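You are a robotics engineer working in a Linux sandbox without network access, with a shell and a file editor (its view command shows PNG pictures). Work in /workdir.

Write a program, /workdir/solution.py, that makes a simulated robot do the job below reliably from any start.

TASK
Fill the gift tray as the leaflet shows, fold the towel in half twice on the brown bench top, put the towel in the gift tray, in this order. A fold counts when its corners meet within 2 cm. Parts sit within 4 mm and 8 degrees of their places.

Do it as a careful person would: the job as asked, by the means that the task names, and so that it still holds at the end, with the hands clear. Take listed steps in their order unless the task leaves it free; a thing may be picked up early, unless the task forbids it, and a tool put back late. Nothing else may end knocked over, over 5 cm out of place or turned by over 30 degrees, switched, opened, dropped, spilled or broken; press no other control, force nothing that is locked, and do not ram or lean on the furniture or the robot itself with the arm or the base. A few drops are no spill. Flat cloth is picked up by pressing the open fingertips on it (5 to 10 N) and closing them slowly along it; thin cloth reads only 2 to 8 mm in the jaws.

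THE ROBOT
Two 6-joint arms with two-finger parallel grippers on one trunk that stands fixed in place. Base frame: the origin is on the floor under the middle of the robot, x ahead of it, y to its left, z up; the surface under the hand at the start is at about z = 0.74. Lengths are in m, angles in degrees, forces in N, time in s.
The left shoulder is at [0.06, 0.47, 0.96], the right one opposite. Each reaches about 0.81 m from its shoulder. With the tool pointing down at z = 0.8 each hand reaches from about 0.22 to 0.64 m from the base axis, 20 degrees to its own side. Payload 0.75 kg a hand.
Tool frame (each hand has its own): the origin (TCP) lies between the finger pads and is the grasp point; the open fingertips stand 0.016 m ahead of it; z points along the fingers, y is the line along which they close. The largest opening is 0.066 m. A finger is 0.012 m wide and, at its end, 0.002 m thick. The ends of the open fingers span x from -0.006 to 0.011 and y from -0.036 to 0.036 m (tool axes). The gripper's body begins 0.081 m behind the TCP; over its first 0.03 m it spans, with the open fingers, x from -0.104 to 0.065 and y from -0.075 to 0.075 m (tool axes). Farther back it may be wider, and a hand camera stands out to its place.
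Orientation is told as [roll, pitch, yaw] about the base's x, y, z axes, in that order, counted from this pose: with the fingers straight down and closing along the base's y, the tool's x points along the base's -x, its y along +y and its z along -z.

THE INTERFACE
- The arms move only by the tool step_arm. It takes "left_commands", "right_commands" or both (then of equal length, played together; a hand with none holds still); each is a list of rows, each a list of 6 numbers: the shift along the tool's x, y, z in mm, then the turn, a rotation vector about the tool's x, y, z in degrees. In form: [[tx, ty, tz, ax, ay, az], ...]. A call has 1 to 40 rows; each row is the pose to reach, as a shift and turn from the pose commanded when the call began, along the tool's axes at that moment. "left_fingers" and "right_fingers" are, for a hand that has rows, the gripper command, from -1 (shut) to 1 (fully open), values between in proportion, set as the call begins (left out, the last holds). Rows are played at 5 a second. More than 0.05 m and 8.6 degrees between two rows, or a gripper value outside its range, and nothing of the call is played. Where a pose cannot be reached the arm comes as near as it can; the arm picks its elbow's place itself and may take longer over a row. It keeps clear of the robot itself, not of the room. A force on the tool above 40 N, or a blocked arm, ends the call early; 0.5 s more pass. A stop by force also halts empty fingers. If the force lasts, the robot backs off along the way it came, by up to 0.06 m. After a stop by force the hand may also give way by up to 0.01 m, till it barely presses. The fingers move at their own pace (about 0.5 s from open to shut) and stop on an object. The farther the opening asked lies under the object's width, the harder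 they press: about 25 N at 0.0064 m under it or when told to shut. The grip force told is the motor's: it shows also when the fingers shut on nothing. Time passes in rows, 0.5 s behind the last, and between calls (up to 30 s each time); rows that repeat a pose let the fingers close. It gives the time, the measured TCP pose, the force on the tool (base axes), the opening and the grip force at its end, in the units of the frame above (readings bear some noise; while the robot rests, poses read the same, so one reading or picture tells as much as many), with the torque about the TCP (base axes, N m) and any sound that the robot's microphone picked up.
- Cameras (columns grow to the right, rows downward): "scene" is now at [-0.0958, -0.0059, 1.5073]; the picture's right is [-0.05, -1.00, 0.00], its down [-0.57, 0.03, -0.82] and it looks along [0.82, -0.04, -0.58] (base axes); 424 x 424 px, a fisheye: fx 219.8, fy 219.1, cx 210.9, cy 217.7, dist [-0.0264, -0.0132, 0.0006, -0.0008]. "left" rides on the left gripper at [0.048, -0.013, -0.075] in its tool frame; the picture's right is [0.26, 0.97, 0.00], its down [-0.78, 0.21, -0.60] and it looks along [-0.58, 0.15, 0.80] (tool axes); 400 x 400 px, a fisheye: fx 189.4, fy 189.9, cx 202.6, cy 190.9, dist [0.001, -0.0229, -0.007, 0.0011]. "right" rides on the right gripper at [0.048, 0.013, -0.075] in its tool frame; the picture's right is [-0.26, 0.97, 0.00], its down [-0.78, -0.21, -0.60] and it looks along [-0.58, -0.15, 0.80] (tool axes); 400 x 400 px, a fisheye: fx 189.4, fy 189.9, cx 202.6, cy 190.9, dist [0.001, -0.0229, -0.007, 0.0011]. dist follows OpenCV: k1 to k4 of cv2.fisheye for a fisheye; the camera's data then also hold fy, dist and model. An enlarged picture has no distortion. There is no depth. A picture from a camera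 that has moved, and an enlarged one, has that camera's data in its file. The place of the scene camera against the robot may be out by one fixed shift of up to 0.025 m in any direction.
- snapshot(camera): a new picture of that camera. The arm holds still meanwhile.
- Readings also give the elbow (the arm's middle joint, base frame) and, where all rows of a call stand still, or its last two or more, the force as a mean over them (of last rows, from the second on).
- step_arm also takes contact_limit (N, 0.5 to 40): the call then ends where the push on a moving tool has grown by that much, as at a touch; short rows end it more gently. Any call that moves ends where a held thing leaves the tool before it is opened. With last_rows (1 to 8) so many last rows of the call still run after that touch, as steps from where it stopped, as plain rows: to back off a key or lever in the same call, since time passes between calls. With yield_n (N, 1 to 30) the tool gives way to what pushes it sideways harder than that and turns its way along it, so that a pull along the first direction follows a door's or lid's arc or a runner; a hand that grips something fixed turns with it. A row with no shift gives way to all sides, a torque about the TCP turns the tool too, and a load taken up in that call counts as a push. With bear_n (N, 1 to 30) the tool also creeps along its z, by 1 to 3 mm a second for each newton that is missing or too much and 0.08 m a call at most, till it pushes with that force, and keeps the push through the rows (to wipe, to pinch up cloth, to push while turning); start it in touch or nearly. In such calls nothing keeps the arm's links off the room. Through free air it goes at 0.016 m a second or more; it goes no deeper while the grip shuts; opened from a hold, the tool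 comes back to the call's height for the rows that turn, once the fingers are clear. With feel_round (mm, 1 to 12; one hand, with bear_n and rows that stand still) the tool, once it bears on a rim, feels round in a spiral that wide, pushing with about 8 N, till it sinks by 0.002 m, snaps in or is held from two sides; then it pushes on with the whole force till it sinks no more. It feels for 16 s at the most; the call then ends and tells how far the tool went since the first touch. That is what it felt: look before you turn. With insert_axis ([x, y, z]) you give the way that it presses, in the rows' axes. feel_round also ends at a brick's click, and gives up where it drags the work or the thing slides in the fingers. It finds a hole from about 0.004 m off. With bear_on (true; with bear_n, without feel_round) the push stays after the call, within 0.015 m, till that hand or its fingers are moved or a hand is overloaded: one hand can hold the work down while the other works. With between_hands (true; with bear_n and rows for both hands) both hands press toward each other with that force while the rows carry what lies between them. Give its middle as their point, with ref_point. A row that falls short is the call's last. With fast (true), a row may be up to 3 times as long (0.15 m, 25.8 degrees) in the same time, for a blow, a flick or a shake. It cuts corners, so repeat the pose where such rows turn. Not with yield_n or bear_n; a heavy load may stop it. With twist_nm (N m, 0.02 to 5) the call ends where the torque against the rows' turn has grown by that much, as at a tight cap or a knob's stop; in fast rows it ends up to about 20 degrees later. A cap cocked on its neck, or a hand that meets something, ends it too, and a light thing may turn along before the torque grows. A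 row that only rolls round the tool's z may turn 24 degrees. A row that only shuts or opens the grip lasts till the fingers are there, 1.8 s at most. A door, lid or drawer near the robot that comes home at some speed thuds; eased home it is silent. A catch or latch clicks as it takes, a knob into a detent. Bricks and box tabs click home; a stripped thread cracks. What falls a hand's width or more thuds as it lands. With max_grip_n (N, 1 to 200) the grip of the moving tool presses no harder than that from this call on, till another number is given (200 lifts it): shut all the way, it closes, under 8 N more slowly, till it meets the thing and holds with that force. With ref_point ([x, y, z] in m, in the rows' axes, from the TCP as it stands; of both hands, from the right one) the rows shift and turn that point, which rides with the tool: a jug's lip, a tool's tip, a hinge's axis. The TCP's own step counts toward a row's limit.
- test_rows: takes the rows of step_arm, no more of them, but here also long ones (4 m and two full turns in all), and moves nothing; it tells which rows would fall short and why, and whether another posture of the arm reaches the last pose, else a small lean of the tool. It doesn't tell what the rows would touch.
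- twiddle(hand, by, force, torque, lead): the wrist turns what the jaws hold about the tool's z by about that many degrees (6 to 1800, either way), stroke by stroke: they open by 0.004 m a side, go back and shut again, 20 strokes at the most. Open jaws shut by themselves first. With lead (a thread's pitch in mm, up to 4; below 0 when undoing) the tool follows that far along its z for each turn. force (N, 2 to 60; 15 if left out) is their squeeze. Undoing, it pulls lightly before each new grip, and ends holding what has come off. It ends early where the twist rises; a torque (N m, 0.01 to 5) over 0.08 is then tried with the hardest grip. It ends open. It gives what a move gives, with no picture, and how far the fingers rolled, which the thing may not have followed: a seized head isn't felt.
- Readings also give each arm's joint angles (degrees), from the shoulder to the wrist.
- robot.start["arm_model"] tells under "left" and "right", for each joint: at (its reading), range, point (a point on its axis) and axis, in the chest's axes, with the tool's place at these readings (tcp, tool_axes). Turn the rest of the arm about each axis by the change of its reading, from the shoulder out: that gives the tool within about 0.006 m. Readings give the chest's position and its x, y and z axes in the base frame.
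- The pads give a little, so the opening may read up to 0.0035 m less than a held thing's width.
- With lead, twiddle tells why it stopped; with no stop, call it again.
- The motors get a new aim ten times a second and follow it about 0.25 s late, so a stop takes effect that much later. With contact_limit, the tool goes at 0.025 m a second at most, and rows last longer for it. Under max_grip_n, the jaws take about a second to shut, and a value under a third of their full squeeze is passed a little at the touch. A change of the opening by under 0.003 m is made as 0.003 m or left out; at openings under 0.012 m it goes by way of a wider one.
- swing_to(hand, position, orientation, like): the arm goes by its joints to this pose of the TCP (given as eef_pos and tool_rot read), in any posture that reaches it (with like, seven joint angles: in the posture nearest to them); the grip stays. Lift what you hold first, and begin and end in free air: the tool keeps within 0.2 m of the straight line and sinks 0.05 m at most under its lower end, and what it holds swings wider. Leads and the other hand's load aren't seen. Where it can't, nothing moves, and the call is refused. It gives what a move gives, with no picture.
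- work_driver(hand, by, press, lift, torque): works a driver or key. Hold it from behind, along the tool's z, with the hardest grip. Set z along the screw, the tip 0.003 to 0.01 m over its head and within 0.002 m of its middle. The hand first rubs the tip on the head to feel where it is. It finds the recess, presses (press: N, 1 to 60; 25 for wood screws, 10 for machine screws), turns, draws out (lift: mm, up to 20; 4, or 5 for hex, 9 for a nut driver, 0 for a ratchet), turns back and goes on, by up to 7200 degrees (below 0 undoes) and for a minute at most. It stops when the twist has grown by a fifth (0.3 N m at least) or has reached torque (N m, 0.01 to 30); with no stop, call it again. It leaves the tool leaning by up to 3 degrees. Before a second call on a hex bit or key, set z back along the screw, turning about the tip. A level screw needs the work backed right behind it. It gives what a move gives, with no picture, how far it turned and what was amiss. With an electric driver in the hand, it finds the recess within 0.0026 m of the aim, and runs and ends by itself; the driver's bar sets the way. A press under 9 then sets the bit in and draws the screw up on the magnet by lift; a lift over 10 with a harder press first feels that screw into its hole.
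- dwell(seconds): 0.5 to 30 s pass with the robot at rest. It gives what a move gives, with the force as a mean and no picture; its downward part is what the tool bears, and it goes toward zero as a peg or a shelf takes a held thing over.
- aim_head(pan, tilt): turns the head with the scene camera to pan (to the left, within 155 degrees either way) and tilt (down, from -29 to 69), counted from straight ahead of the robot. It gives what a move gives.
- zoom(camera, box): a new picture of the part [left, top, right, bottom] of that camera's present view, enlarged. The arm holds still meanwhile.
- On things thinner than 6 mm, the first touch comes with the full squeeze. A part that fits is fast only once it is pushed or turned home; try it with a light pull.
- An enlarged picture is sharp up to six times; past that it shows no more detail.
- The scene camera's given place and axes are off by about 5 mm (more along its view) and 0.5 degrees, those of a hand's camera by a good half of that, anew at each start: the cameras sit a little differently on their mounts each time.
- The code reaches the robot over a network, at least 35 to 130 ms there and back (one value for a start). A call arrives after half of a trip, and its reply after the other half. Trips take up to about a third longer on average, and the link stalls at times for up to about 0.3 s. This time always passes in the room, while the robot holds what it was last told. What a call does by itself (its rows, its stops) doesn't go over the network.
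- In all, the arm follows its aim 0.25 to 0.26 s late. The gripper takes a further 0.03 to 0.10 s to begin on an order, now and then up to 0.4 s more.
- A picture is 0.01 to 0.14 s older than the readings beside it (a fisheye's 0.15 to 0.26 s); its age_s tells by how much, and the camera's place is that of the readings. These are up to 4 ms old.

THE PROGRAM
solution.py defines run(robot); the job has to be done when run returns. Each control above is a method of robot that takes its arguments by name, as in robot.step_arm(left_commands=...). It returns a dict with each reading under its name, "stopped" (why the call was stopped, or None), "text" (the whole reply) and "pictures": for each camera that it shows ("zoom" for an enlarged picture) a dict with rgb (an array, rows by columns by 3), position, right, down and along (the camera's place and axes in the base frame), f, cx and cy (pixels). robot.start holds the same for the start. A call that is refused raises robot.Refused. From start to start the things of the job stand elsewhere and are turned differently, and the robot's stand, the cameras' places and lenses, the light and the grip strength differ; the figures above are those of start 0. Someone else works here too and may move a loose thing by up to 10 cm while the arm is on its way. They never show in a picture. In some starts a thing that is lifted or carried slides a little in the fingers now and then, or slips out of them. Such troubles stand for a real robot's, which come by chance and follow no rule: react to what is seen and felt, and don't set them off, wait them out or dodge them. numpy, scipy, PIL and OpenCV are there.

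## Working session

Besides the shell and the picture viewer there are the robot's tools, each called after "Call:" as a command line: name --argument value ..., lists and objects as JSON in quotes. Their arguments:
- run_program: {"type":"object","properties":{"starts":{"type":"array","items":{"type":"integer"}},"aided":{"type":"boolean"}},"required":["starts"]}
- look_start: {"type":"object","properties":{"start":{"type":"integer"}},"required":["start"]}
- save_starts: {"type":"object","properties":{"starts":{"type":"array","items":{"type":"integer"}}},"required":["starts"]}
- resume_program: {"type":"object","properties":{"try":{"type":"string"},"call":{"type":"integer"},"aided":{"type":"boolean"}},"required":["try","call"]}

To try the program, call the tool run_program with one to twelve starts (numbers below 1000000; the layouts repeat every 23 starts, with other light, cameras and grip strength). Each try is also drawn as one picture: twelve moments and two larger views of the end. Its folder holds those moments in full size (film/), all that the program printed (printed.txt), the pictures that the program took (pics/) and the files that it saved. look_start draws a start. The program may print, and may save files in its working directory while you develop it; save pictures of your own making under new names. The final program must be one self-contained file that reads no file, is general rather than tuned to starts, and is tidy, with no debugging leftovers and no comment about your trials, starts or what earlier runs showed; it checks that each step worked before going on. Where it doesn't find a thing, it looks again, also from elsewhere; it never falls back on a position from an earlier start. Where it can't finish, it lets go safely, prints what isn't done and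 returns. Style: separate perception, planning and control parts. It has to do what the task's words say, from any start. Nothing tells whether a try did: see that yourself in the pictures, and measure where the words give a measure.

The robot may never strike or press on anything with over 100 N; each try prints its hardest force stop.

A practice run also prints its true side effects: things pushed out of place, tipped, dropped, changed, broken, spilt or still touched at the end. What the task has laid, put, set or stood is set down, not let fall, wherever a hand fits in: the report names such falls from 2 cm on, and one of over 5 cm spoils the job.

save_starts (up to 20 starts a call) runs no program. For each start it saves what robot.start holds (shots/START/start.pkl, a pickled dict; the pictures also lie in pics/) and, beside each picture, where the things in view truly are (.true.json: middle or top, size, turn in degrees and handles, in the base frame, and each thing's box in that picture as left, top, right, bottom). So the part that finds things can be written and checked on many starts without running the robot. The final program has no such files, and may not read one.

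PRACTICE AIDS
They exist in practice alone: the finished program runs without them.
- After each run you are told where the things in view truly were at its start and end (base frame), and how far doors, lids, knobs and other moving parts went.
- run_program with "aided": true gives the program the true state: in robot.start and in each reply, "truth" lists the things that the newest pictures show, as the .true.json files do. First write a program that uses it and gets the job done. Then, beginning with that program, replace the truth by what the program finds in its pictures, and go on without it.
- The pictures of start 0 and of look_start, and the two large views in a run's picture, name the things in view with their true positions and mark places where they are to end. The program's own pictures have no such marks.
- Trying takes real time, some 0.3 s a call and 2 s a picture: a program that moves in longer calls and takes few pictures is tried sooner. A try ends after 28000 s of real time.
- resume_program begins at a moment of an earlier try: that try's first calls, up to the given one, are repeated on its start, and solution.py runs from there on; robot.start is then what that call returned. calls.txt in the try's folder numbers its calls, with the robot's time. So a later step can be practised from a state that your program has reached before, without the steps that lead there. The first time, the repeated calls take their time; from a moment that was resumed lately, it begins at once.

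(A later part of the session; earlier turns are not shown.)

View /workdir/view/a.png

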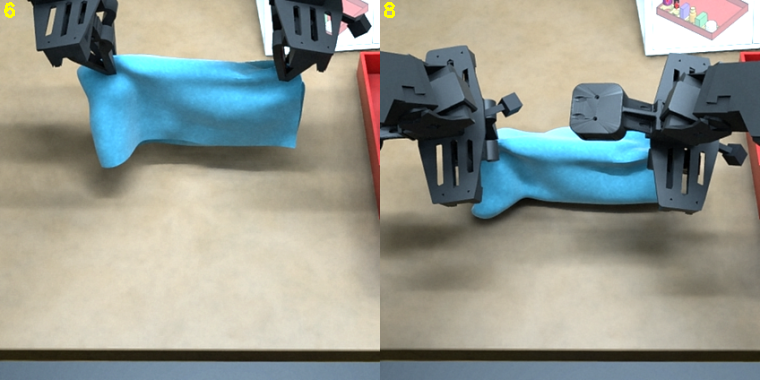

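```bash
cd /workdir; wc -l src/*.py | grep -v 98_; cat src/00_head.py src/10_geometry.py src/20_models.py
```

```text
    13 src/00_head.py
   127 src/10_geometry.py
   391 src/20_models.py
   364 src/30_perception.py
    72 src/35_calibration.py
   156 src/37_cloth.py
   296 src/50_planning.py
   176 src/55_cloth_plans.py
   168 src/60_control.py
    69 src/62_cloth_hands.py
   166 src/65_looking.py
   272 src/70_filling.py
   143 src/75_folding.py
     8 src/90_run.py
   129 src/99_dev.py
  2554 total
"""Fills the gift tray, folds the towel in half twice on the bench and lays it in the tray."""

import copy
import dataclasses
import functools
import itertools
from dataclasses import dataclass

import cv2
import numpy as np
from scipy.ndimage import gaussian_filter1d, maximum_filter1d
from scipy.optimize import least_squares
from scipy.spatial.transform import Rotation


# ======================================================================================
# Geometry
# ======================================================================================

BENCH_Z = 0.74
UP = np.array([0.0, 0.0, 1.0])
TOOL_DOWN = np.diag([-1.0, 1.0, -1.0])


def unit(vectors):
    vectors = np.asarray(vectors, float)
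    return vectors / np.maximum(np.linalg.norm(vectors, axis=-1, keepdims=True), 1e-12)


def ramp(value, low, high):
    """0 at `low`, 1 at `high`, linear between; `high` may be the smaller."""
    return np.clip((value - low) / (high - low), 0.0, 1.0)


def wrap(angle, period=2 * np.pi):
    return (angle + period / 2) % period - period / 2


def bearing(vector):
    return float(np.arctan2(vector[1], vector[0]))


def heading(angle):
    return np.array([np.cos(angle), np.sin(angle), 0.0])


def rotation(vector):
    return cv2.Rodrigues(np.asarray(vector, float))[0]


def rotation_vector(matrix):
    return Rotation.from_matrix(matrix).as_rotvec()


def about_x(angle):
    c, s = np.cos(angle), np.sin(angle)
    return np.array([[1.0, 0.0, 0.0], [0.0, c, -s], [0.0, s, c]])


def about_y(angle):
    c, s = np.cos(angle), np.sin(angle)
    return np.array([[c, 0.0, s], [0.0, 1.0, 0.0], [-s, 0.0, c]])


def about_z(angle):
    c, s = np.cos(angle), np.sin(angle)
    return np.array([[c, -s, 0.0], [s, c, 0.0], [0.0, 0.0, 1.0]])


def frame(position=(0.0, 0.0, 0.0), axes=None):
    pose = np.eye(4)
    pose[:3, 3] = position
    if axes is not None:
        pose[:3, :3] = axes
    return pose


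def inverse(pose):
    return frame(-pose[:3, :3].T @ pose[:3, 3], pose[:3, :3].T)


def apply(pose, points):
    return np.asarray(points) @ pose[:3, :3].T + pose[:3, 3]


def shifted(pose, shift):
    return frame(pose[:3, 3] + shift, pose[:3, :3])


def nudged(pose, change):
    """The pose shifted by change[:3] and turned about its origin by change[3:]."""
    return frame(pose[:3, 3] + change[:3], rotation(change[3:]) @ pose[:3, :3])


def difference(goal, pose):
    """The change that nudges `pose` into `goal`."""
    return np.r_[goal[:3, 3] - pose[:3, 3], rotation_vector(goal[:3, :3] @ pose[:3, :3].T)]


def yaw_of(pose):
    return bearing(pose[:3, 0])


def levelled(pose):
    """The pose set upright on the bench."""
    return frame([pose[0, 3], pose[1, 3], BENCH_Z], about_z(yaw_of(pose)))


def tool_axes(yaw, tilt=0.0, spin=0.0):
    """Fingers down, spun about themselves, then leaning by `tilt` toward the bearing `yaw`."""
    return about_z(yaw) @ about_y(-tilt) @ about_z(spin) @ TOOL_DOWN


def box_corners(low, high):
    return np.array(list(itertools.product(*zip(low, high))), float)


def between(start, end, count):
    """`count` points spread evenly between two points, without the ends."""
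    start, end = np.asarray(start, float), np.asarray(end, float)
    return start + ((np.arange(count) + 0.5) / count)[:, None] * (end - start)


def circle(count):
    angles = np.linspace(0.0, 2 * np.pi, count, endpoint=False)
    return np.c_[np.cos(angles), np.sin(angles), np.zeros(count)]


def slab_distance(excess):
    """Signed distance from a solid, given how far a point exceeds each of its bounds."""
    return np.linalg.norm(np.maximum(excess, 0.0), axis=-1) + np.minimum(excess.max(-1), 0.0)


def cross2(a, b):
    return a[..., 0] * b[..., 1] - a[..., 1] * b[..., 0]


def inside_convex(polygon, points):
    turns = cross2(np.roll(polygon, -1, axis=0) - polygon, points[:, None] - polygon)
    return np.all(turns >= 0, axis=1) | np.all(turns <= 0, axis=1)


# ======================================================================================
# Models: the robot and the things of the job
# ======================================================================================

HANDS = ("left", "right")
SIDE = {"left": 1.0, "right": -1.0}
FULL_OPENING = 0.066


class Chain:
    """Kinematics of one arm: waist, shoulder, elbow and a spherical wrist (radians)."""

    UPPER, FORE, HAND = 0.3059, 0.3, 0.1997
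    UPPER_RISE = np.arctan2(0.3, 0.06)
    MOUNT = np.array([[0.0, 0.0, 1.0], [0.0, 1.0, 0.0], [-1.0, 0.0, 0.0]])
    LIMITS = np.radians([[-170, 170], [-100, 67], [22, 160], [-120, 120], [10, 122], [-168, 168]])

    def __init__(self, hand):
        self.sign = -SIDE[hand]
        self.shoulder = np.array([0.06, 0.47 * SIDE[hand], 0.96])

    def links(self, q):
        """Elbow, wrist and tool pose at these joint angles."""
        waist = about_z(self.sign * q[0])
        elbow = self.shoulder + self.UPPER * (waist @ about_y(q[1] - self.UPPER_RISE))[:, 0]
        axes = waist @ about_y(q[1] + q[2] - np.pi / 2)
        wrist = elbow + self.FORE * axes[:, 0]
        axes = axes @ about_x(self.sign * q[3]) @ about_y(q[4]) @ about_x(self.sign * q[5])
        return elbow, wrist, frame(wrist + self.HAND * axes[:, 0], axes @ self.MOUNT)

    def forward(self, q):
        return self.links(q)[2]

    def backward(self, pose):
        """Joint angles for a tool pose; the arm stretches toward one that is too far."""
        wrist = pose[:3, 3] - self.HAND * pose[:3, 2] - self.shoulder
        span = min(np.linalg.norm(wrist), self.UPPER + self.FORE - 1e-6)
        azimuth, rise = bearing(wrist), np.arctan2(wrist[2], np.hypot(wrist[0], wrist[1]))
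        excess = self.UPPER ** 2 - self.FORE ** 2
        upper = rise + np.arccos(min(1.0, (span ** 2 + excess) / (2 * self.UPPER * span)))
        fore = rise - np.arccos(min(1.0, (span ** 2 - excess) / (2 * self.FORE * span)))
        turn = (about_z(azimuth) @ about_y(-fore)).T @ pose[:3, :3] @ self.MOUNT.T
        return np.array([self.sign * azimuth, self.UPPER_RISE - upper,
                         np.pi / 2 - self.UPPER_RISE + upper - fore,
                         self.sign * np.arctan2(turn[1, 0], -turn[2, 0]),
                         np.arccos(np.clip(turn[0, 0], -1.0, 1.0)),
                         self.sign * np.arctan2(turn[0, 1], turn[0, 2])])

    def margin(self, q):
        """How far the joints stay from their limits; below 0 the posture is out of reach."""
        return float(min((q - self.LIMITS[:, 0]).min(), (self.LIMITS[:, 1] - q).min()))

    def limited(self, q):
        return np.clip(q, self.LIMITS[:, 0] + 0.05, self.LIMITS[:, 1] - 0.05)


CHAINS = {hand: Chain(hand) for hand in HANDS}

# One finger as (tool x, distance outward from the jaw's face, tool z) in mm: blade and root.
FINGER = [np.array(piece) / 1000 for piece in (
    [(10, 0, 16), (-4, 0, 18), (10, 3, 16), (-4, 3, 18), (-27, 5, -55), (-27, 12, -55),
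     (20, 4, -42), (22, 27, -42), (0, 28, -55)],
    [(26, 5, -44), (28, 31, -42), (26, 5, -60), (28, 33, -60), (-27, 5, -55), (-27, 30, -55),
     (-14, 3, -74), (-14, 34, -74), (14, 3, -74), (14, 34, -74)])]


# The gripper's rail, its bracket and its camera.
BODY = [box_corners([-0.040, -0.077, -0.125], [0.040, 0.077, -0.078]),
        box_corners([-0.106, -0.030, -0.160], [-0.040, 0.030, -0.081]),
        box_corners([0.035, -0.030, -0.110], [0.065, 0.030, -0.070])]
WRIST_RADIUS = 0.045


def finger_pieces(opening):
    """Convex pieces of both fingers in the tool frame."""
    return [(piece + [0.0, opening / 2, 0.0]) * [1.0, side, 1.0]
            for side in (-1.0, 1.0) for piece in FINGER]


def scattered(piece, spacing):
    """Points about `spacing` apart that fill a convex piece, its corners among them."""
    points = np.vstack([piece, *(between(a, b, 1 + int(np.linalg.norm(a - b) / spacing))
                                 for a, b in itertools.combinations(piece, 2))])
    return points[np.unique(np.round(points / spacing), axis=0, return_index=True)[1]]


@functools.cache
def gripper_points(opening):
    """Points on the gripper in the tool frame."""
    return np.vstack([*(scattered(piece, 0.007) for piece in finger_pieces(opening)),
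                      *(scattered(piece, 0.013) for piece in BODY)])


def arm_pieces(hand, joints, opening):
    """Convex pieces that together cover an arm, in the base frame."""
    chain = CHAINS[hand]
    elbow, wrist, tool = chain.links(joints)
    knob = WRIST_RADIUS * np.vstack([np.eye(3), -np.eye(3)])
    spine = [chain.shoulder - 0.2 * UP, chain.shoulder, elbow, wrist, apply(tool, [0.0, 0.0, -0.13])]
    return [apply(tool, piece) for piece in finger_pieces(opening) + BODY] + [
        np.vstack([a + knob, b + knob]) for a, b in itertools.pairwise(spine)]


@dataclass
class Edges:
    """Points on a model's edges, each with its direction and the side that it bounds."""
    points: np.ndarray
    along: np.ndarray
    inward: np.ndarray
    kind: np.ndarray

    def subset(self, keep):
        return Edges(self.points[keep], self.along[keep], self.inward[keep], self.kind[keep])


class Part:
    """A part of the gift set. Its frame lies in the middle of its foot, z along its height."""

    OUTLINE, CREASE = range(2)

    def __init__(self, name, colour, pocket, grips, *, profile=None, size=None):
        self.name, self.colour, self.pocket, self.grips = name, colour, pocket, grips
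        self.round = profile is not None
        if self.round:
            self.profile = [np.array(piece) / 1000 for piece in profile]
            self.pieces = [np.vstack([radius * circle(40) + z * UP for z, radius in piece])
                           for piece in self.profile]
        else:
            self.pieces = [box_corners([-size[0] / 2, -size[1] / 2, 0.0],
                                       [size[0] / 2, size[1] / 2, size[2]])]
        self.cloud = np.vstack(self.pieces)
        self.half = self.cloud[:, :2].max(0)
        self.height = self.cloud[:, 2].max()
        self.radius = np.linalg.norm(self.cloud[:, :2], axis=1).max()
        self.middle = UP * self.height / 2
        self.bounds = box_corners(self.cloud.min(0), self.cloud.max(0))

    def edges(self, eye, spacing=0.002):
        """The outline as seen from `eye` (in the part's frame)."""
        view = unit(self.middle - eye)
        across = unit(np.cross(view, UP if abs(view[2]) < 0.9 else [1.0, 0.0, 0.0]))
        plane = np.array([across, np.cross(view, across)])

        def flat(points):
            depth = np.maximum((points - eye) @ view, 1e-3)
            return ((points - eye) @ plane.T / depth[:, None]).astype(np.float32)

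        hulls = [piece[cv2.convexHull(flat(piece), returnPoints=False)[:, 0]]
                 for piece in self.pieces]
        found = []
        for hull in hulls:
            sides = np.roll(hull, -1, axis=0) - hull
            ends = np.cumsum(np.linalg.norm(sides, axis=1))
            marks = np.arange(spacing / 2, ends[-1], spacing)
            index = np.searchsorted(ends, marks)
            along = unit(sides[index])
            points = hull[index] + sides[index] - along * (ends[index] - marks)[:, None]
            inward = unit(np.cross(along, points - eye))
            inward *= np.sign(np.sum(inward * (hull.mean(0) - points), axis=1))[:, None]
            keep = np.ones(len(points), bool)
            for other in hulls:
                if other is not hull:
                    keep &= ~inside_convex(flat(other), flat(points - 0.001 * inward))
            found.append((points[keep], along[keep], inward[keep],
                          np.full(keep.sum(), self.OUTLINE)))
        return Edges(*map(np.concatenate, zip(*found)))

    def patches(self, eye):
        """Points that should show a colour (weight above 0) or not (below 0)."""
        edges = self.edges(eye, 0.005)
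        depth = 0.4 * self.half.min()
        points = np.vstack([edges.points + edges.inward * step * depth for step in (0.7, 1.8, -1)])
        return [(self.colour, points, np.repeat([0.6, 0.6, -0.8], len(edges.points)))]

    def contrast(self, view, lines, kind, trust=0.0):
        """How much each step along the search lines (outside to inside) looks like the edge.

        With `trust`, edges count a little even where the colour is not the part's.
        """
        light = sample(view.light, lines)
        change = np.gradient(light, axis=1) / (0.15 + light.mean(1, keepdims=True))
        own = sample(view.colour(self.colour), lines)
        inner, outer = (running_mean(own, offset) for offset in (5, -5))
        outer *= kind[:, None] == self.OUTLINE
        return np.linalg.norm(change, axis=2) * np.maximum(inner, trust) * (1.0 - 0.8 * outer)

    def distance(self, points):
        """Distance of points (in the part's frame) from its surface, below 0 inside."""
        if self.round:
            radial = np.hypot(points[..., 0], points[..., 1])
            return np.min([slab_distance(np.stack(
                [radial - np.interp(points[..., 2], *piece.T), piece[0, 0] - points[..., 2],
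                 points[..., 2] - piece[-1, 0]], -1)) for piece in self.profile], axis=0)
        return slab_distance(np.abs(points - self.middle) - [*self.half, self.height / 2])


# In the leaflet's order, each with its pocket's place along the tray's row and the heights at
# which it can be gripped. Profiles are (z, radius) in mm.
PARTS = (
    Part("shampoo bar box", "green", -0.0654, (0.056, 0.065), size=(0.054, 0.025, 0.070)),
    Part("hair mask jar", "white", -0.1217, (0.049,),
         profile=[[(0, 23.5), (2, 25), (48, 25), (50, 23.5)]]),
    Part("hair tie box", "purple", 0.0290, (0.064, 0.075), size=(0.042, 0.020, 0.080)),
    Part("hair oil bottle", "orange", -0.0177, (0.055, 0.086),
         profile=[[(0, 14.5), (2, 16), (62, 16), (71, 9)], [(71, 10.5), (90, 10.5), (91, 9.5)]]),
    Part("hair mist bottle", "black", 0.0748, (0.072, 0.092),
         profile=[[(0, 11), (2, 12), (70, 12), (97, 11.5), (98, 10.5)]]),
    Part("conditioner bottle", "pink", 0.1267, (0.077, 0.111),
         profile=[[(0, 18.5), (2, 20), (86, 20), (96, 11)], [(96, 13), (117, 13), (118, 12)]]),
)


class NearPart:
    """A part seen from close by: it mirrors what is round it, and a box shows its creases."""

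    def __init__(self, part):
        self.part, self.patches = part, part.patches
        self.contrast = functools.partial(part.contrast, trust=0.4)

    def edges(self, eye):
        part = self.part
        found = [dataclasses.astuple(part.edges(eye))]
        for axis, end in itertools.product((0, 1, 2), (-1, 1)) if not part.round else ():
            size, offset = np.r_[part.half, part.height / 2], eye - part.middle
            first, second = np.roll(np.eye(3), -axis, axis=0)[1:]
            for side in (-1, 1):
                if min(end * offset @ first - size @ first, side * offset @ second - size @ second) > 0.008:
                    middle = part.middle + (end * first + side * second) * size
                    way = np.eye(3)[axis]
                    points = between(middle - way * size, middle + way * size, int(size[axis] / 0.0015))
                    found.append((points, *(np.broadcast_to(v, points.shape) for v in (way, -end * first)),
                                  np.full(len(points), part.CREASE)))
        return Edges(*map(np.concatenate, zip(*found)))


class UpperPart:
    """What stands out of the tray of a part in its pocket."""

    def __init__(self, part):
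        self.part, self.contrast = part, functools.partial(part.contrast, trust=0.4)

    def edges(self, eye):
        edges = self.part.edges(eye)
        return edges.subset(edges.points[:, 2] > 0.038)


class Leaflet(Part):
    """The leaflet's front sheet, which leans back on the far side of the bench."""

    LEAN = np.radians(20.0)

    def __init__(self):
        super().__init__("leaflet", "paper", None, (), size=(0.002, 0.42, 0.295))

    def edges(self, eye, spacing=0.01):
        return super().edges(eye, spacing)

    def patches(self, eye):
        edges = self.edges(eye, 0.025)
        points = np.vstack([edges.points + edges.inward * step for step in (0.01, 0.04, -0.02)])
        return [(self.colour, points, np.repeat([1.0, 0.6, -0.6], len(edges.points)))]

    def distance(self, points):
        return super().distance(np.concatenate([np.minimum(points[..., :1], 0.0),
                                                points[..., 1:]], -1))


LEAFLET = Leaflet()


class Tray:
    """The gift tray. Its frame lies in the middle of its foot; the row of pockets is at -x."""

    HALF = np.array([0.125, 0.160])
    INNER = HALF - 0.004
    HEIGHT, FLOOR = 0.040, 0.004
    ROW_X, ROW_FRONT, ROW_TOP, POCKET_TOP = -0.088, -0.055, 0.0262, 0.0282
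    PLAY = 0.0026
    BAY = np.array([(ROW_FRONT + INNER[0]) / 2, 0.0, FLOOR])
    TOP, FOOT, SHELL, RIM = range(4)

    def __init__(self):
        self.pieces = [box_corners([*-self.HALF, 0.0], [*self.HALF, self.HEIGHT])]
        self.middle, self.bounds = UP * self.HEIGHT / 2, self.pieces[0]
        self._lines = []
        for part in PARTS:
            self._add_pocket(part)
        self._add_row()
        self._add_walls()
        *fields, self._faces = map(np.concatenate, zip(*self._lines))
        self._edges = Edges(*fields)

    def seat(self, part):
        """The pose of a part in its pocket."""
        return frame([self.ROW_X, part.pocket, self.FLOOR])

    def _add(self, points, along, inward, kind, face=UP):
        self._lines.append((points, *(np.broadcast_to(v, points.shape) for v in (along, inward)),
                            np.full(len(points), kind), np.broadcast_to(face, points.shape)))

    def _add_line(self, start, end, spacing, inward, kind, face=UP):
        way = np.subtract(end, start)
        self._add(between(start, end, int(np.linalg.norm(way) / spacing)), unit(way),
                  inward, kind, face)

    def _add_pocket(self, part):
        centre = np.array([self.ROW_X, part.pocket, self.POCKET_TOP])
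        if part.round:
            out = circle(40)
            self._add(centre + (part.radius + self.PLAY) * out, np.cross(UP, out), out, self.TOP)
            return
        for axis, sign in itertools.product((0, 1), (-1, 1)):
            out, way = sign * np.eye(3)[axis], np.eye(3)[1 - axis] * part.half[1 - axis]
            middle = centre + out * (part.half[axis] + self.PLAY)
            self._add_line(middle - way, middle + way, 0.003, out, self.TOP)

    def _add_row(self):
        x, y, _ = np.eye(3)
        back, end = -self.INNER[0], self.INNER[1]
        for low, high, raised in ((-152, -92, False), (-84, -47, True), (-39, 2, False),
                                  (10, 48, True), (56, 152, False)):
            z = self.POCKET_TOP if raised else self.ROW_TOP
            for at, inward, face in ((self.ROW_FRONT, -x, UP), (back, x, x)):
                self._add_line((at, low / 1000, z), (at, high / 1000, z), 0.004,
                               inward, self.TOP, face)
        for sign in (-1, 1):
            self._add_line((back + 0.003, sign * end, self.ROW_TOP),
                           (self.ROW_FRONT - 0.003, sign * end, self.ROW_TOP), 0.005,
                           -sign * y, self.TOP, -sign * y)

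    def _add_walls(self):
        for axis, sign in itertools.product((0, 1), (-1, 1)):
            out, way = sign * np.eye(3)[axis], np.eye(3)[1 - axis] * (self.INNER[1 - axis] - 0.002)
            outer, inner, top = out * self.HALF[axis], out * self.INNER[axis], UP * self.HEIGHT
            for middle, inward, kind, face in ((outer + top, -out, self.SHELL, -out),
                                               (outer, UP, self.FOOT, out),
                                               (inner + top, out, self.RIM, -out)):
                self._add_line(middle - way, middle + way, 0.006, inward, kind, face)

    def _over_walls(self, points, eye):
        """Which points the walls leave in sight of `eye`."""
        sight = eye - points
        rise = (self.HEIGHT - points[:, 2]) / np.maximum(sight[:, 2], 1e-6)
        crossing = np.abs(points + sight * rise[:, None])[:, :2]
        within = np.all(np.abs(points[:, :2]) < self.HALF - 0.001, axis=1)
        return ~within | np.all(crossing < self.INNER + 0.0005, axis=1) | (rise < 1e-6)

    def edges(self, eye):
        facing = np.sum(unit(eye - self._edges.points) * self._faces, axis=1) > 0.08
        return self._edges.subset(facing & self._over_walls(self._edges.points, eye))

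    def patches(self, eye):
        def grid(xs, ys, z):
            points = np.array(list(itertools.product(xs, ys, [z])))
            return points[self._over_walls(points, eye)]

        span = np.linspace(-0.148, 0.148, 16)
        row = grid([-0.114, -0.088, -0.062], span, self.ROW_TOP)
        bay = grid(np.linspace(-0.025, 0.11, 5), span[::2], self.HEIGHT / 2)
        shell = self.edges(eye)
        shell = shell.subset(np.isin(shell.kind, (self.SHELL, self.FOOT)))
        shell = shell.subset(slice(None, None, 3))
        inside, outside = (shell.points + step * shell.inward for step in (0.005, -0.012))
        return [("yellow", np.vstack([row, bay]), np.repeat([2.0, -1.0], [len(row), len(bay)])),
                ("red", np.vstack([bay, inside, outside]),
                 np.repeat([1.0, 1.0, -1.5], [len(bay), len(inside), len(outside)]))]

    def contrast(self, view, lines, kind):
        r, g, b = np.moveaxis(sample(view.light, lines), 2, 0)
        kind = kind[:, None]
        signal = np.select([kind == self.TOP, kind == self.SHELL], [g, 0.4 * r - 1.6 * g], 0.5 * r)
        signal = signal / (0.3 + np.mean(0.3 * r + g, axis=1, keepdims=True))
        signal = np.where(kind == self.FOOT, 2 * r / (r + 3 * g + 0.02), signal)
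        own = np.where(kind == self.TOP, sample(view.colour("cream"), lines),
                       sample(view.colour("red"), lines))
        return 2 * np.gradient(signal, axis=1) * ramp(running_mean(own, 3), 0.1, 0.5)

    def distance(self, points):
        """Distance of points (in the tray's frame) from its walls, floor and row of pockets."""
        flat = np.abs(points[..., :2])
        outside = slab_distance(np.concatenate([flat - self.HALF,
                                                points[..., 2:] - self.HEIGHT], -1))
        walls = np.maximum(outside, (self.INNER - flat).min(-1))
        row = slab_distance(np.stack([points[..., 0] - self.ROW_FRONT,
                                      points[..., 2] - self.POCKET_TOP], -1))
        return np.minimum(walls, np.maximum(outside, np.minimum(row, points[..., 2] - self.FLOOR)))


TRAY = Tray()
```

```bash
cd /workdir; cat src/37_cloth.py src/55_cloth_plans.py
```

```text
# ======================================================================================
# Perception: the towel
# ======================================================================================

TOWEL_WIDTH, TOWEL_LENGTH = 0.252, 0.495


@dataclass
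class Line:
    """A straight stretch of an outline, with the cloth on its left."""
    point: np.ndarray
    way: np.ndarray

    @property
    def inward(self):
        return np.cross(UP, self.way)

    def crossing(self, other):
        return self.point + self.way * cross2(other.point - self.point, other.way) / cross2(self.way, other.way)


def fit_line(points, way):
    """The line through most of the points that runs roughly along `way`."""
    weights = np.ones(len(points))
    for softness in (0.006, 0.003, 0.002, 0.002):
        line = Line(weights @ points / weights.sum(), way)
        along, across = (points - line.point) @ way, (points - line.point) @ line.inward
        slope = (weights * along) @ across / ((weights * along) @ along + 1e-9)
        way = unit(way + slope * line.inward)
        weights = 1.0 / (1.0 + ((across - slope * along) / softness) ** 2)
    return Line(line.point, way)


@dataclass
class Corner:
    """A corner of an outline, with the bearings along which the outline comes and goes."""
    point: np.ndarray
    coming: float
    going: float
    index: int

    @property
    def inward(self):
        return self.going + np.pi / 2 - wrap(self.going - self.coming) / 2

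    @property
    def skew(self):
        return abs(wrap(self.going - self.coming - np.pi / 2))


@dataclass
class Hem:
    """A short edge of the towel from corner to corner, with the cloth on its left."""
    start: np.ndarray
    end: np.ndarray

    @property
    def middle(self):
        return (self.start + self.end) / 2

    @property
    def length(self):
        return float(np.linalg.norm(self.end - self.start))

    @property
    def facing(self):
        """The bearing from the edge into the cloth."""
        return wrap(bearing(self.end - self.start) + np.pi / 2)

    @property
    def site(self):
        return frame(self.middle, about_z(self.facing))


class Outline:
    """The outline, counter-clockwise, of the towel's largest patch or of that `near` a point.

    It is taken to lie `height` over the bench, and is `sure` where nothing hides its outside.
    """

    CELL, STEP = 0.0015, 0.002
    LOW, HIGH = np.array([0.10, -0.55]), np.array([0.95, 0.85])

    def __init__(self, view, height=0.004, near=None):
        xs, ys = (np.arange(low, high, self.CELL) for low, high in zip(self.LOW, self.HIGH))
        grid = np.stack(np.broadcast_arrays(xs, ys[:, None], BENCH_Z + height), -1).astype(np.float32)
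        at = view.project(grid)
        seen = np.uint8(sample(view.open, at) > 0.99)
        cloth = np.uint8(sample(view.colour("blue"), at) > 0.3) * seen
        cloth = cv2.morphologyEx(cv2.morphologyEx(cloth, cv2.MORPH_OPEN, disc(1)), cv2.MORPH_CLOSE, disc(2))
        contours = cv2.findContours(cloth, cv2.RETR_EXTERNAL, cv2.CHAIN_APPROX_NONE)[0]
        contour = max((each for each in contours if cv2.contourArea(each) * self.CELL ** 2 > 0.0006),
                      key=cv2.contourArea if near is None else lambda each: cv2.pointPolygonTest(
                          each, ((near[:2] - self.LOW) / self.CELL).tolist(), True),
                      default=np.zeros((1, 1, 2), np.int32))
        self.area = cv2.contourArea(contour) * self.CELL ** 2
        cells = contour[::-1 if cv2.contourArea(contour, True) < 0 else 1, 0].astype(float)
        cells = gaussian_filter1d(cells, 1.5, axis=0, mode="wrap")
        marks = np.r_[0.0, np.cumsum(np.linalg.norm(np.roll(cells, -1, axis=0) - cells, axis=1))]
        steps = np.arange(0.0, marks[-1] + 1e-9, self.STEP / self.CELL)
        cells = np.array([np.interp(steps, marks, np.r_[column, column[0]]) for column in cells.T]).T
        self.points = np.c_[self.LOW + cells * self.CELL, np.full(len(cells), BENCH_Z)]
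        self.sure = sample(cv2.erode(seen, disc(3)), cells[None])[0] > 0

    def side(self, start, end, reach=0.015):
        """The line of the outline that runs near the way between two points, or None."""
        guess = Line((start + end) / 2, unit((end - start) * [1.0, 1.0, 0.0]))
        ways = unit(np.roll(self.points, -3, axis=0) - np.roll(self.points, 3, axis=0))
        offsets = self.points - guess.point
        near = (self.sure & (np.abs(offsets @ guess.way) < np.linalg.norm(end - start) / 2)
                & (np.abs(offsets @ guess.inward) < reach) & (ways @ guess.way > 0.85))
        return fit_line(self.points[near], guess.way) if near.sum() >= 6 else None

    def corners(self, leg=0.03):
        """The corners that are about square."""
        count, span = len(self.points), int(leg / self.STEP)
        coming = self.points - np.roll(self.points, span, axis=0)
        going = np.roll(coming, -span, axis=0)
        turns = np.arctan2(cross2(coming, going), np.sum(coming * going, axis=1))
        peaks = (turns > 0.8) & (turns == maximum_filter1d(turns, 2 * span + 1, mode="wrap"))
        corners = []
        for index in np.flatnonzero(peaks):
            legs = [(index + sign * np.arange(3, span + 4)) % count for sign in (-1, 1)]
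            if all(self.sure[each[:span * 2 // 3]].all() for each in legs):
                first, second = (fit_line(self.points[each[self.sure[each]]], unit(way[index]))
                                 for each, way in zip(legs, (coming, going)))
                corners.append(Corner(first.crossing(second), bearing(first.way),
                                      bearing(second.way), index))
        return [corner for corner in corners if corner.skew < 0.6
                and np.linalg.norm(corner.point - self.points[corner.index]) < 0.015]

    def hems(self):
        """The stretches between two corners that may be a short edge, the likeliest first."""
        found = []
        for first, second in itertools.permutations(self.corners(), 2):
            hem = Hem(first.point, second.point)
            stretch = np.roll(self.points, -first.index, axis=0)[
                :(second.index - first.index) % len(self.points)]
            bulge = np.abs((stretch - hem.start) @ heading(hem.facing)).max()
            if 0.19 < hem.length < 0.28 and bulge < 0.022:
                found.append((abs(hem.length - TOWEL_WIDTH) + bulge
                              + 0.03 * (first.skew + second.skew), hem))
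        return [hem for _, hem in sorted(found, key=lambda each: each[0])]

    def quadrangle(self):
        """The corners of a towel that lies as a rectangle, the near edge's first; or None."""
        box = cv2.boxPoints(cv2.minAreaRect(np.float32(self.points[:, :2])))
        box = np.c_[box, np.full(4, BENCH_Z)]
        box = np.roll(box, -np.argmin(box[:, 0] + np.roll(box[:, 0], -1)), axis=0)
        sides = [self.side(a + 0.1 * (b - a), b + 0.1 * (a - b), 0.03)
                 for a, b in zip(box, np.roll(box, -1, axis=0))]
        if any(side is None for side in sides):
            return None
        return np.array([sides[index - 1].crossing(side) for index, side in enumerate(sides)])


# ======================================================================================
# Planning: holding, carrying and laying cloth
# ======================================================================================

FINGERTIPS = np.array([[0.010, 0.0, 0.016], [-0.004, 0.0, 0.018]])
HAND_BODY = np.vstack([scattered(piece, 0.022) for piece in BODY + finger_pieces(0.04)[1::2]])
HEM_SPREAD = 0.110
NIP_DEPTH, NIP_OPENING, NIP_ROLL = 0.034, 0.046, np.radians(4.0)
NEAR_INSET, FAR_INSET, SQUARE_DEPTH = 0.02, 0.04, 0.246


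@dataclass
class Hold:
    """Where the fingertips are, and the bearing of the ridge of cloth between them.

    To pinch, the jaws have to close along a `level` line; else the tool may lean any way.
    """
    point: np.ndarray
    ridge: float
    level: bool = False

    def at_height(self, height):
        return Hold(np.r_[self.point[:2], BENCH_Z + height], self.ridge)


def tips_of(tool):
    """The point under the middle of the fingertips, level with their lowest end."""
    tips = apply(tool, FINGERTIPS)
    return np.r_[tips[:, :2].mean(0), tips[:, 2].min()]


def on_tips(point, axes):
    return frame(point - tips_of(frame(axes=axes)), axes)


def plan_hold(room, hand, hold):
    """The least strained tool pose for a hold, and its cost, which is inf if there is none."""
    radial = bearing(hold.point - CHAINS[hand].shoulder)
    height = hold.point[2] - BENCH_Z
    best = None, np.inf
    for swerve in [hold.ridge - radial] if hold.level else np.radians([0, 30, -30, 60, -60]):
        extra = 0.0 if hold.level else 0.1 * swerve ** 2
        if best[1] < extra + 0.25 and not hold.level:
            break
        options = []
        for lean in np.radians(np.arange(-45, 47 + 35 * ramp(height, 0.04, 0.11), 3.0)):
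            pose = on_tips(hold.point, tool_axes(radial + swerve, lean, hold.ridge - radial - swerve))
            joints = room.calibration.joints(hand, pose)
            reach = CHAINS[hand].margin(joints)
            if reach > 0.03:
                options.append((extra + 0.2 * lean ** 2 + 4 * max(0.0, 0.35 - reach) ** 2
                                + 100 * max(0.0, 0.1 - reach), pose, joints))
        for cost, pose, joints in sorted(options, key=lambda option: option[0]):
            if cost < best[1]:
                gap = room.arm_gap(hand, joints, HAND_BODY)
                cost += 60 * max(0.0, 0.02 - gap) if gap > 0.005 else np.inf
                best = min(best, (pose, cost), key=lambda option: option[1])
    return best


def holds_cost(room, holds):
    return sum(plan_hold(room, hand, hold)[1] for hand, hold in holds.items())


def plan_sweep(room, tools, keys, step):
    """For each hand, rows of tool poses from where it is through its holds, or None.

    Each key gives a hold for every hand; the hands pass their holds at the same moments.
    """
    ways = {hand: [tools[hand], *(plan_hold(room, hand, key[hand])[0] for key in keys)]
            for hand in keys[0]}
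    if any(pose is None for way in ways.values() for pose in way):
        return None
    legs = {hand: np.array([difference(b, a) for a, b in itertools.pairwise(way)])
            for hand, way in ways.items()}
    marks = np.r_[0.0, np.cumsum(np.max([
        np.linalg.norm(leg[:, :3], axis=1) + 0.15 * np.linalg.norm(leg[:, 3:], axis=1) + 1e-6
        for leg in legs.values()], axis=0))]
    stations = np.interp(eased(int(marks[-1] / step) + 2) * marks[-1], marks, np.arange(len(marks)))
    indices = np.minimum(stations.astype(int), len(keys) - 1)
    return {hand: [nudged(way[index], (station - index) * legs[hand][index])
                   for index, station in zip(indices, stations)] for hand, way in ways.items()}


def nip_hold(point, inward):
    """The pinch that folds up a corner: one finger comes down on it, the other just outside."""
    return Hold(point + (NIP_DEPTH - NIP_OPENING / 2) * heading(inward), inward - np.pi / 2, True)


def hem_holds(site, ahead, height):
    """Both hands at the corners of a short edge, `ahead` of a site along its x."""
    return {hand: Hold(apply(site, [ahead, SIDE[hand] * HEM_SPREAD, height]),
                       yaw_of(site) - np.pi / 2 - SIDE[hand] * np.pi / 4) for hand in HANDS}


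def crease_holds(site, half, ahead, height):
    """Both hands on a crease that runs along a site's y, `ahead` of it along its x."""
    return {hand: Hold(apply(site, [ahead, SIDE[hand] * half, height]), yaw_of(site) + np.pi / 2)
            for hand in HANDS}


def middle_pinches(near, far):
    """The pinches that raise a square's middle line, from the middles of two of its edges."""
    way = unit(far - near)
    return {"right": Hold(near + NEAR_INSET * way, bearing(way), True),
            "left": Hold(far - FAR_INSET * way, bearing(way), True)}


# Ways of the hands as (ahead, height): laying half of the hanging towel down, bringing the
# other half back over it, and laying down the square that hangs from its middle line.
HANGING = (-0.03, 0.515)
LAYING = ((0.0, 0.49), (0.06, 0.455), (0.16, 0.345), (0.26, 0.229))
RETURNING = ((0.113, 0.10), (0.053, 0.04), (0.022, 0.009))
DOUBLING = ((0.0, 0.135), (0.01, 0.10), (0.04, 0.085), (0.07, 0.05), (0.10, 0.022), (0.12, 0.012))


def crowding(room, site, depth, half):
    """The cost of laying cloth so near to things."""
    grid = np.array(list(itertools.product(np.linspace(0, depth, 9), np.linspace(-half, half, 9), [0.01])))
    return 60 * max(0.0, 0.03 - room.thing_gap(apply(site, grid)))


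def square_cost(room, site):
    """The cost of finishing both folds once the towel's short edge lies at this site."""
    near, far = apply(site, [[-0.01, 0.0, 0.0], [SQUARE_DEPTH - 0.01, 0.0, 0.0]])
    return (holds_cost(room, middle_pinches(near, far)) + crowding(room, site, 0.26, TOWEL_WIDTH / 2)
            + holds_cost(room, hem_holds(site, *RETURNING[-1])))


def plan_first_site(room, bench_edge):
    """Where the towel's short edge is best laid, given that it may land a little off; or None."""
    best, least = None, np.inf
    for turn, y, x in itertools.product(np.radians([15, 24, 6]), (0.06, 0.08, 0.04, 0.02, 0.10),
                                        (0.0, 0.025)):
        x += max(0.285, bench_edge + 0.03 + np.sin(turn) * TOWEL_WIDTH / 2)
        site = frame([x, y, BENCH_Z], about_z(turn))
        cost = holds_cost(room, hem_holds(site, *LAYING[-1]))
        for error in (0.015, -0.015):
            if cost < least:
                cost += square_cost(room, nudged(site, [0.0, error, 0.0, 0.0, 0.0, -4 * error])) / 2
        if cost < least:
            best, least = site, cost
    return best


def plan_drag(room, hem, anchor):
    """The hold to which the left hand drags a hem's start, so that the right reaches its end.

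    The flat end of the towel swings round so that its long edge points away from the `anchor`.
    """
    best, least = None, np.inf
    for x, y in itertools.product((0.235, 0.265, 0.295), np.arange(-0.08, 0.11, 0.03)):
        point = np.array([x, y, BENCH_Z])
        way = bearing(point - anchor) + np.pi / 2
        drag = Hold(point + 0.02 * UP, way - np.pi / 4)
        cost = plan_hold(room, "left", drag)[1] + 0.3 * np.linalg.norm(point - hem.start) + sum(
            plan_hold(room, "right", nip_hold(point + 0.235 * heading(way + error),
                                              way + error + 0.7 * np.pi))[1] for error in (-0.1, 0.1))
        if cost < least:
            best, least = drag, cost
    return best


def plan_second_site(room, bench_edge, half):
    """Where the open edges of the twice folded towel are best laid, or None."""
    best, least = None, np.inf
    for turn, y in itertools.product(np.radians([0, -15, -30]), (0.06, 0.03, 0.09, 0.0)):
        site = frame([max(0.29, bench_edge + 0.035 - np.sin(turn) * 0.125), y, BENCH_Z], about_z(turn))
        cost = (holds_cost(room, crease_holds(site, half, *DOUBLING[-1]))
                + crowding(room, site, 0.14, SQUARE_DEPTH / 2) + 0.5 * turn ** 2
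                + plan_hold(room, "right", Hold(apply(site, [0.06, 0.0, 0.0]), turn + np.pi / 2, True))[1])
        if cost < least:
            best, least = site, cost
    return best
```

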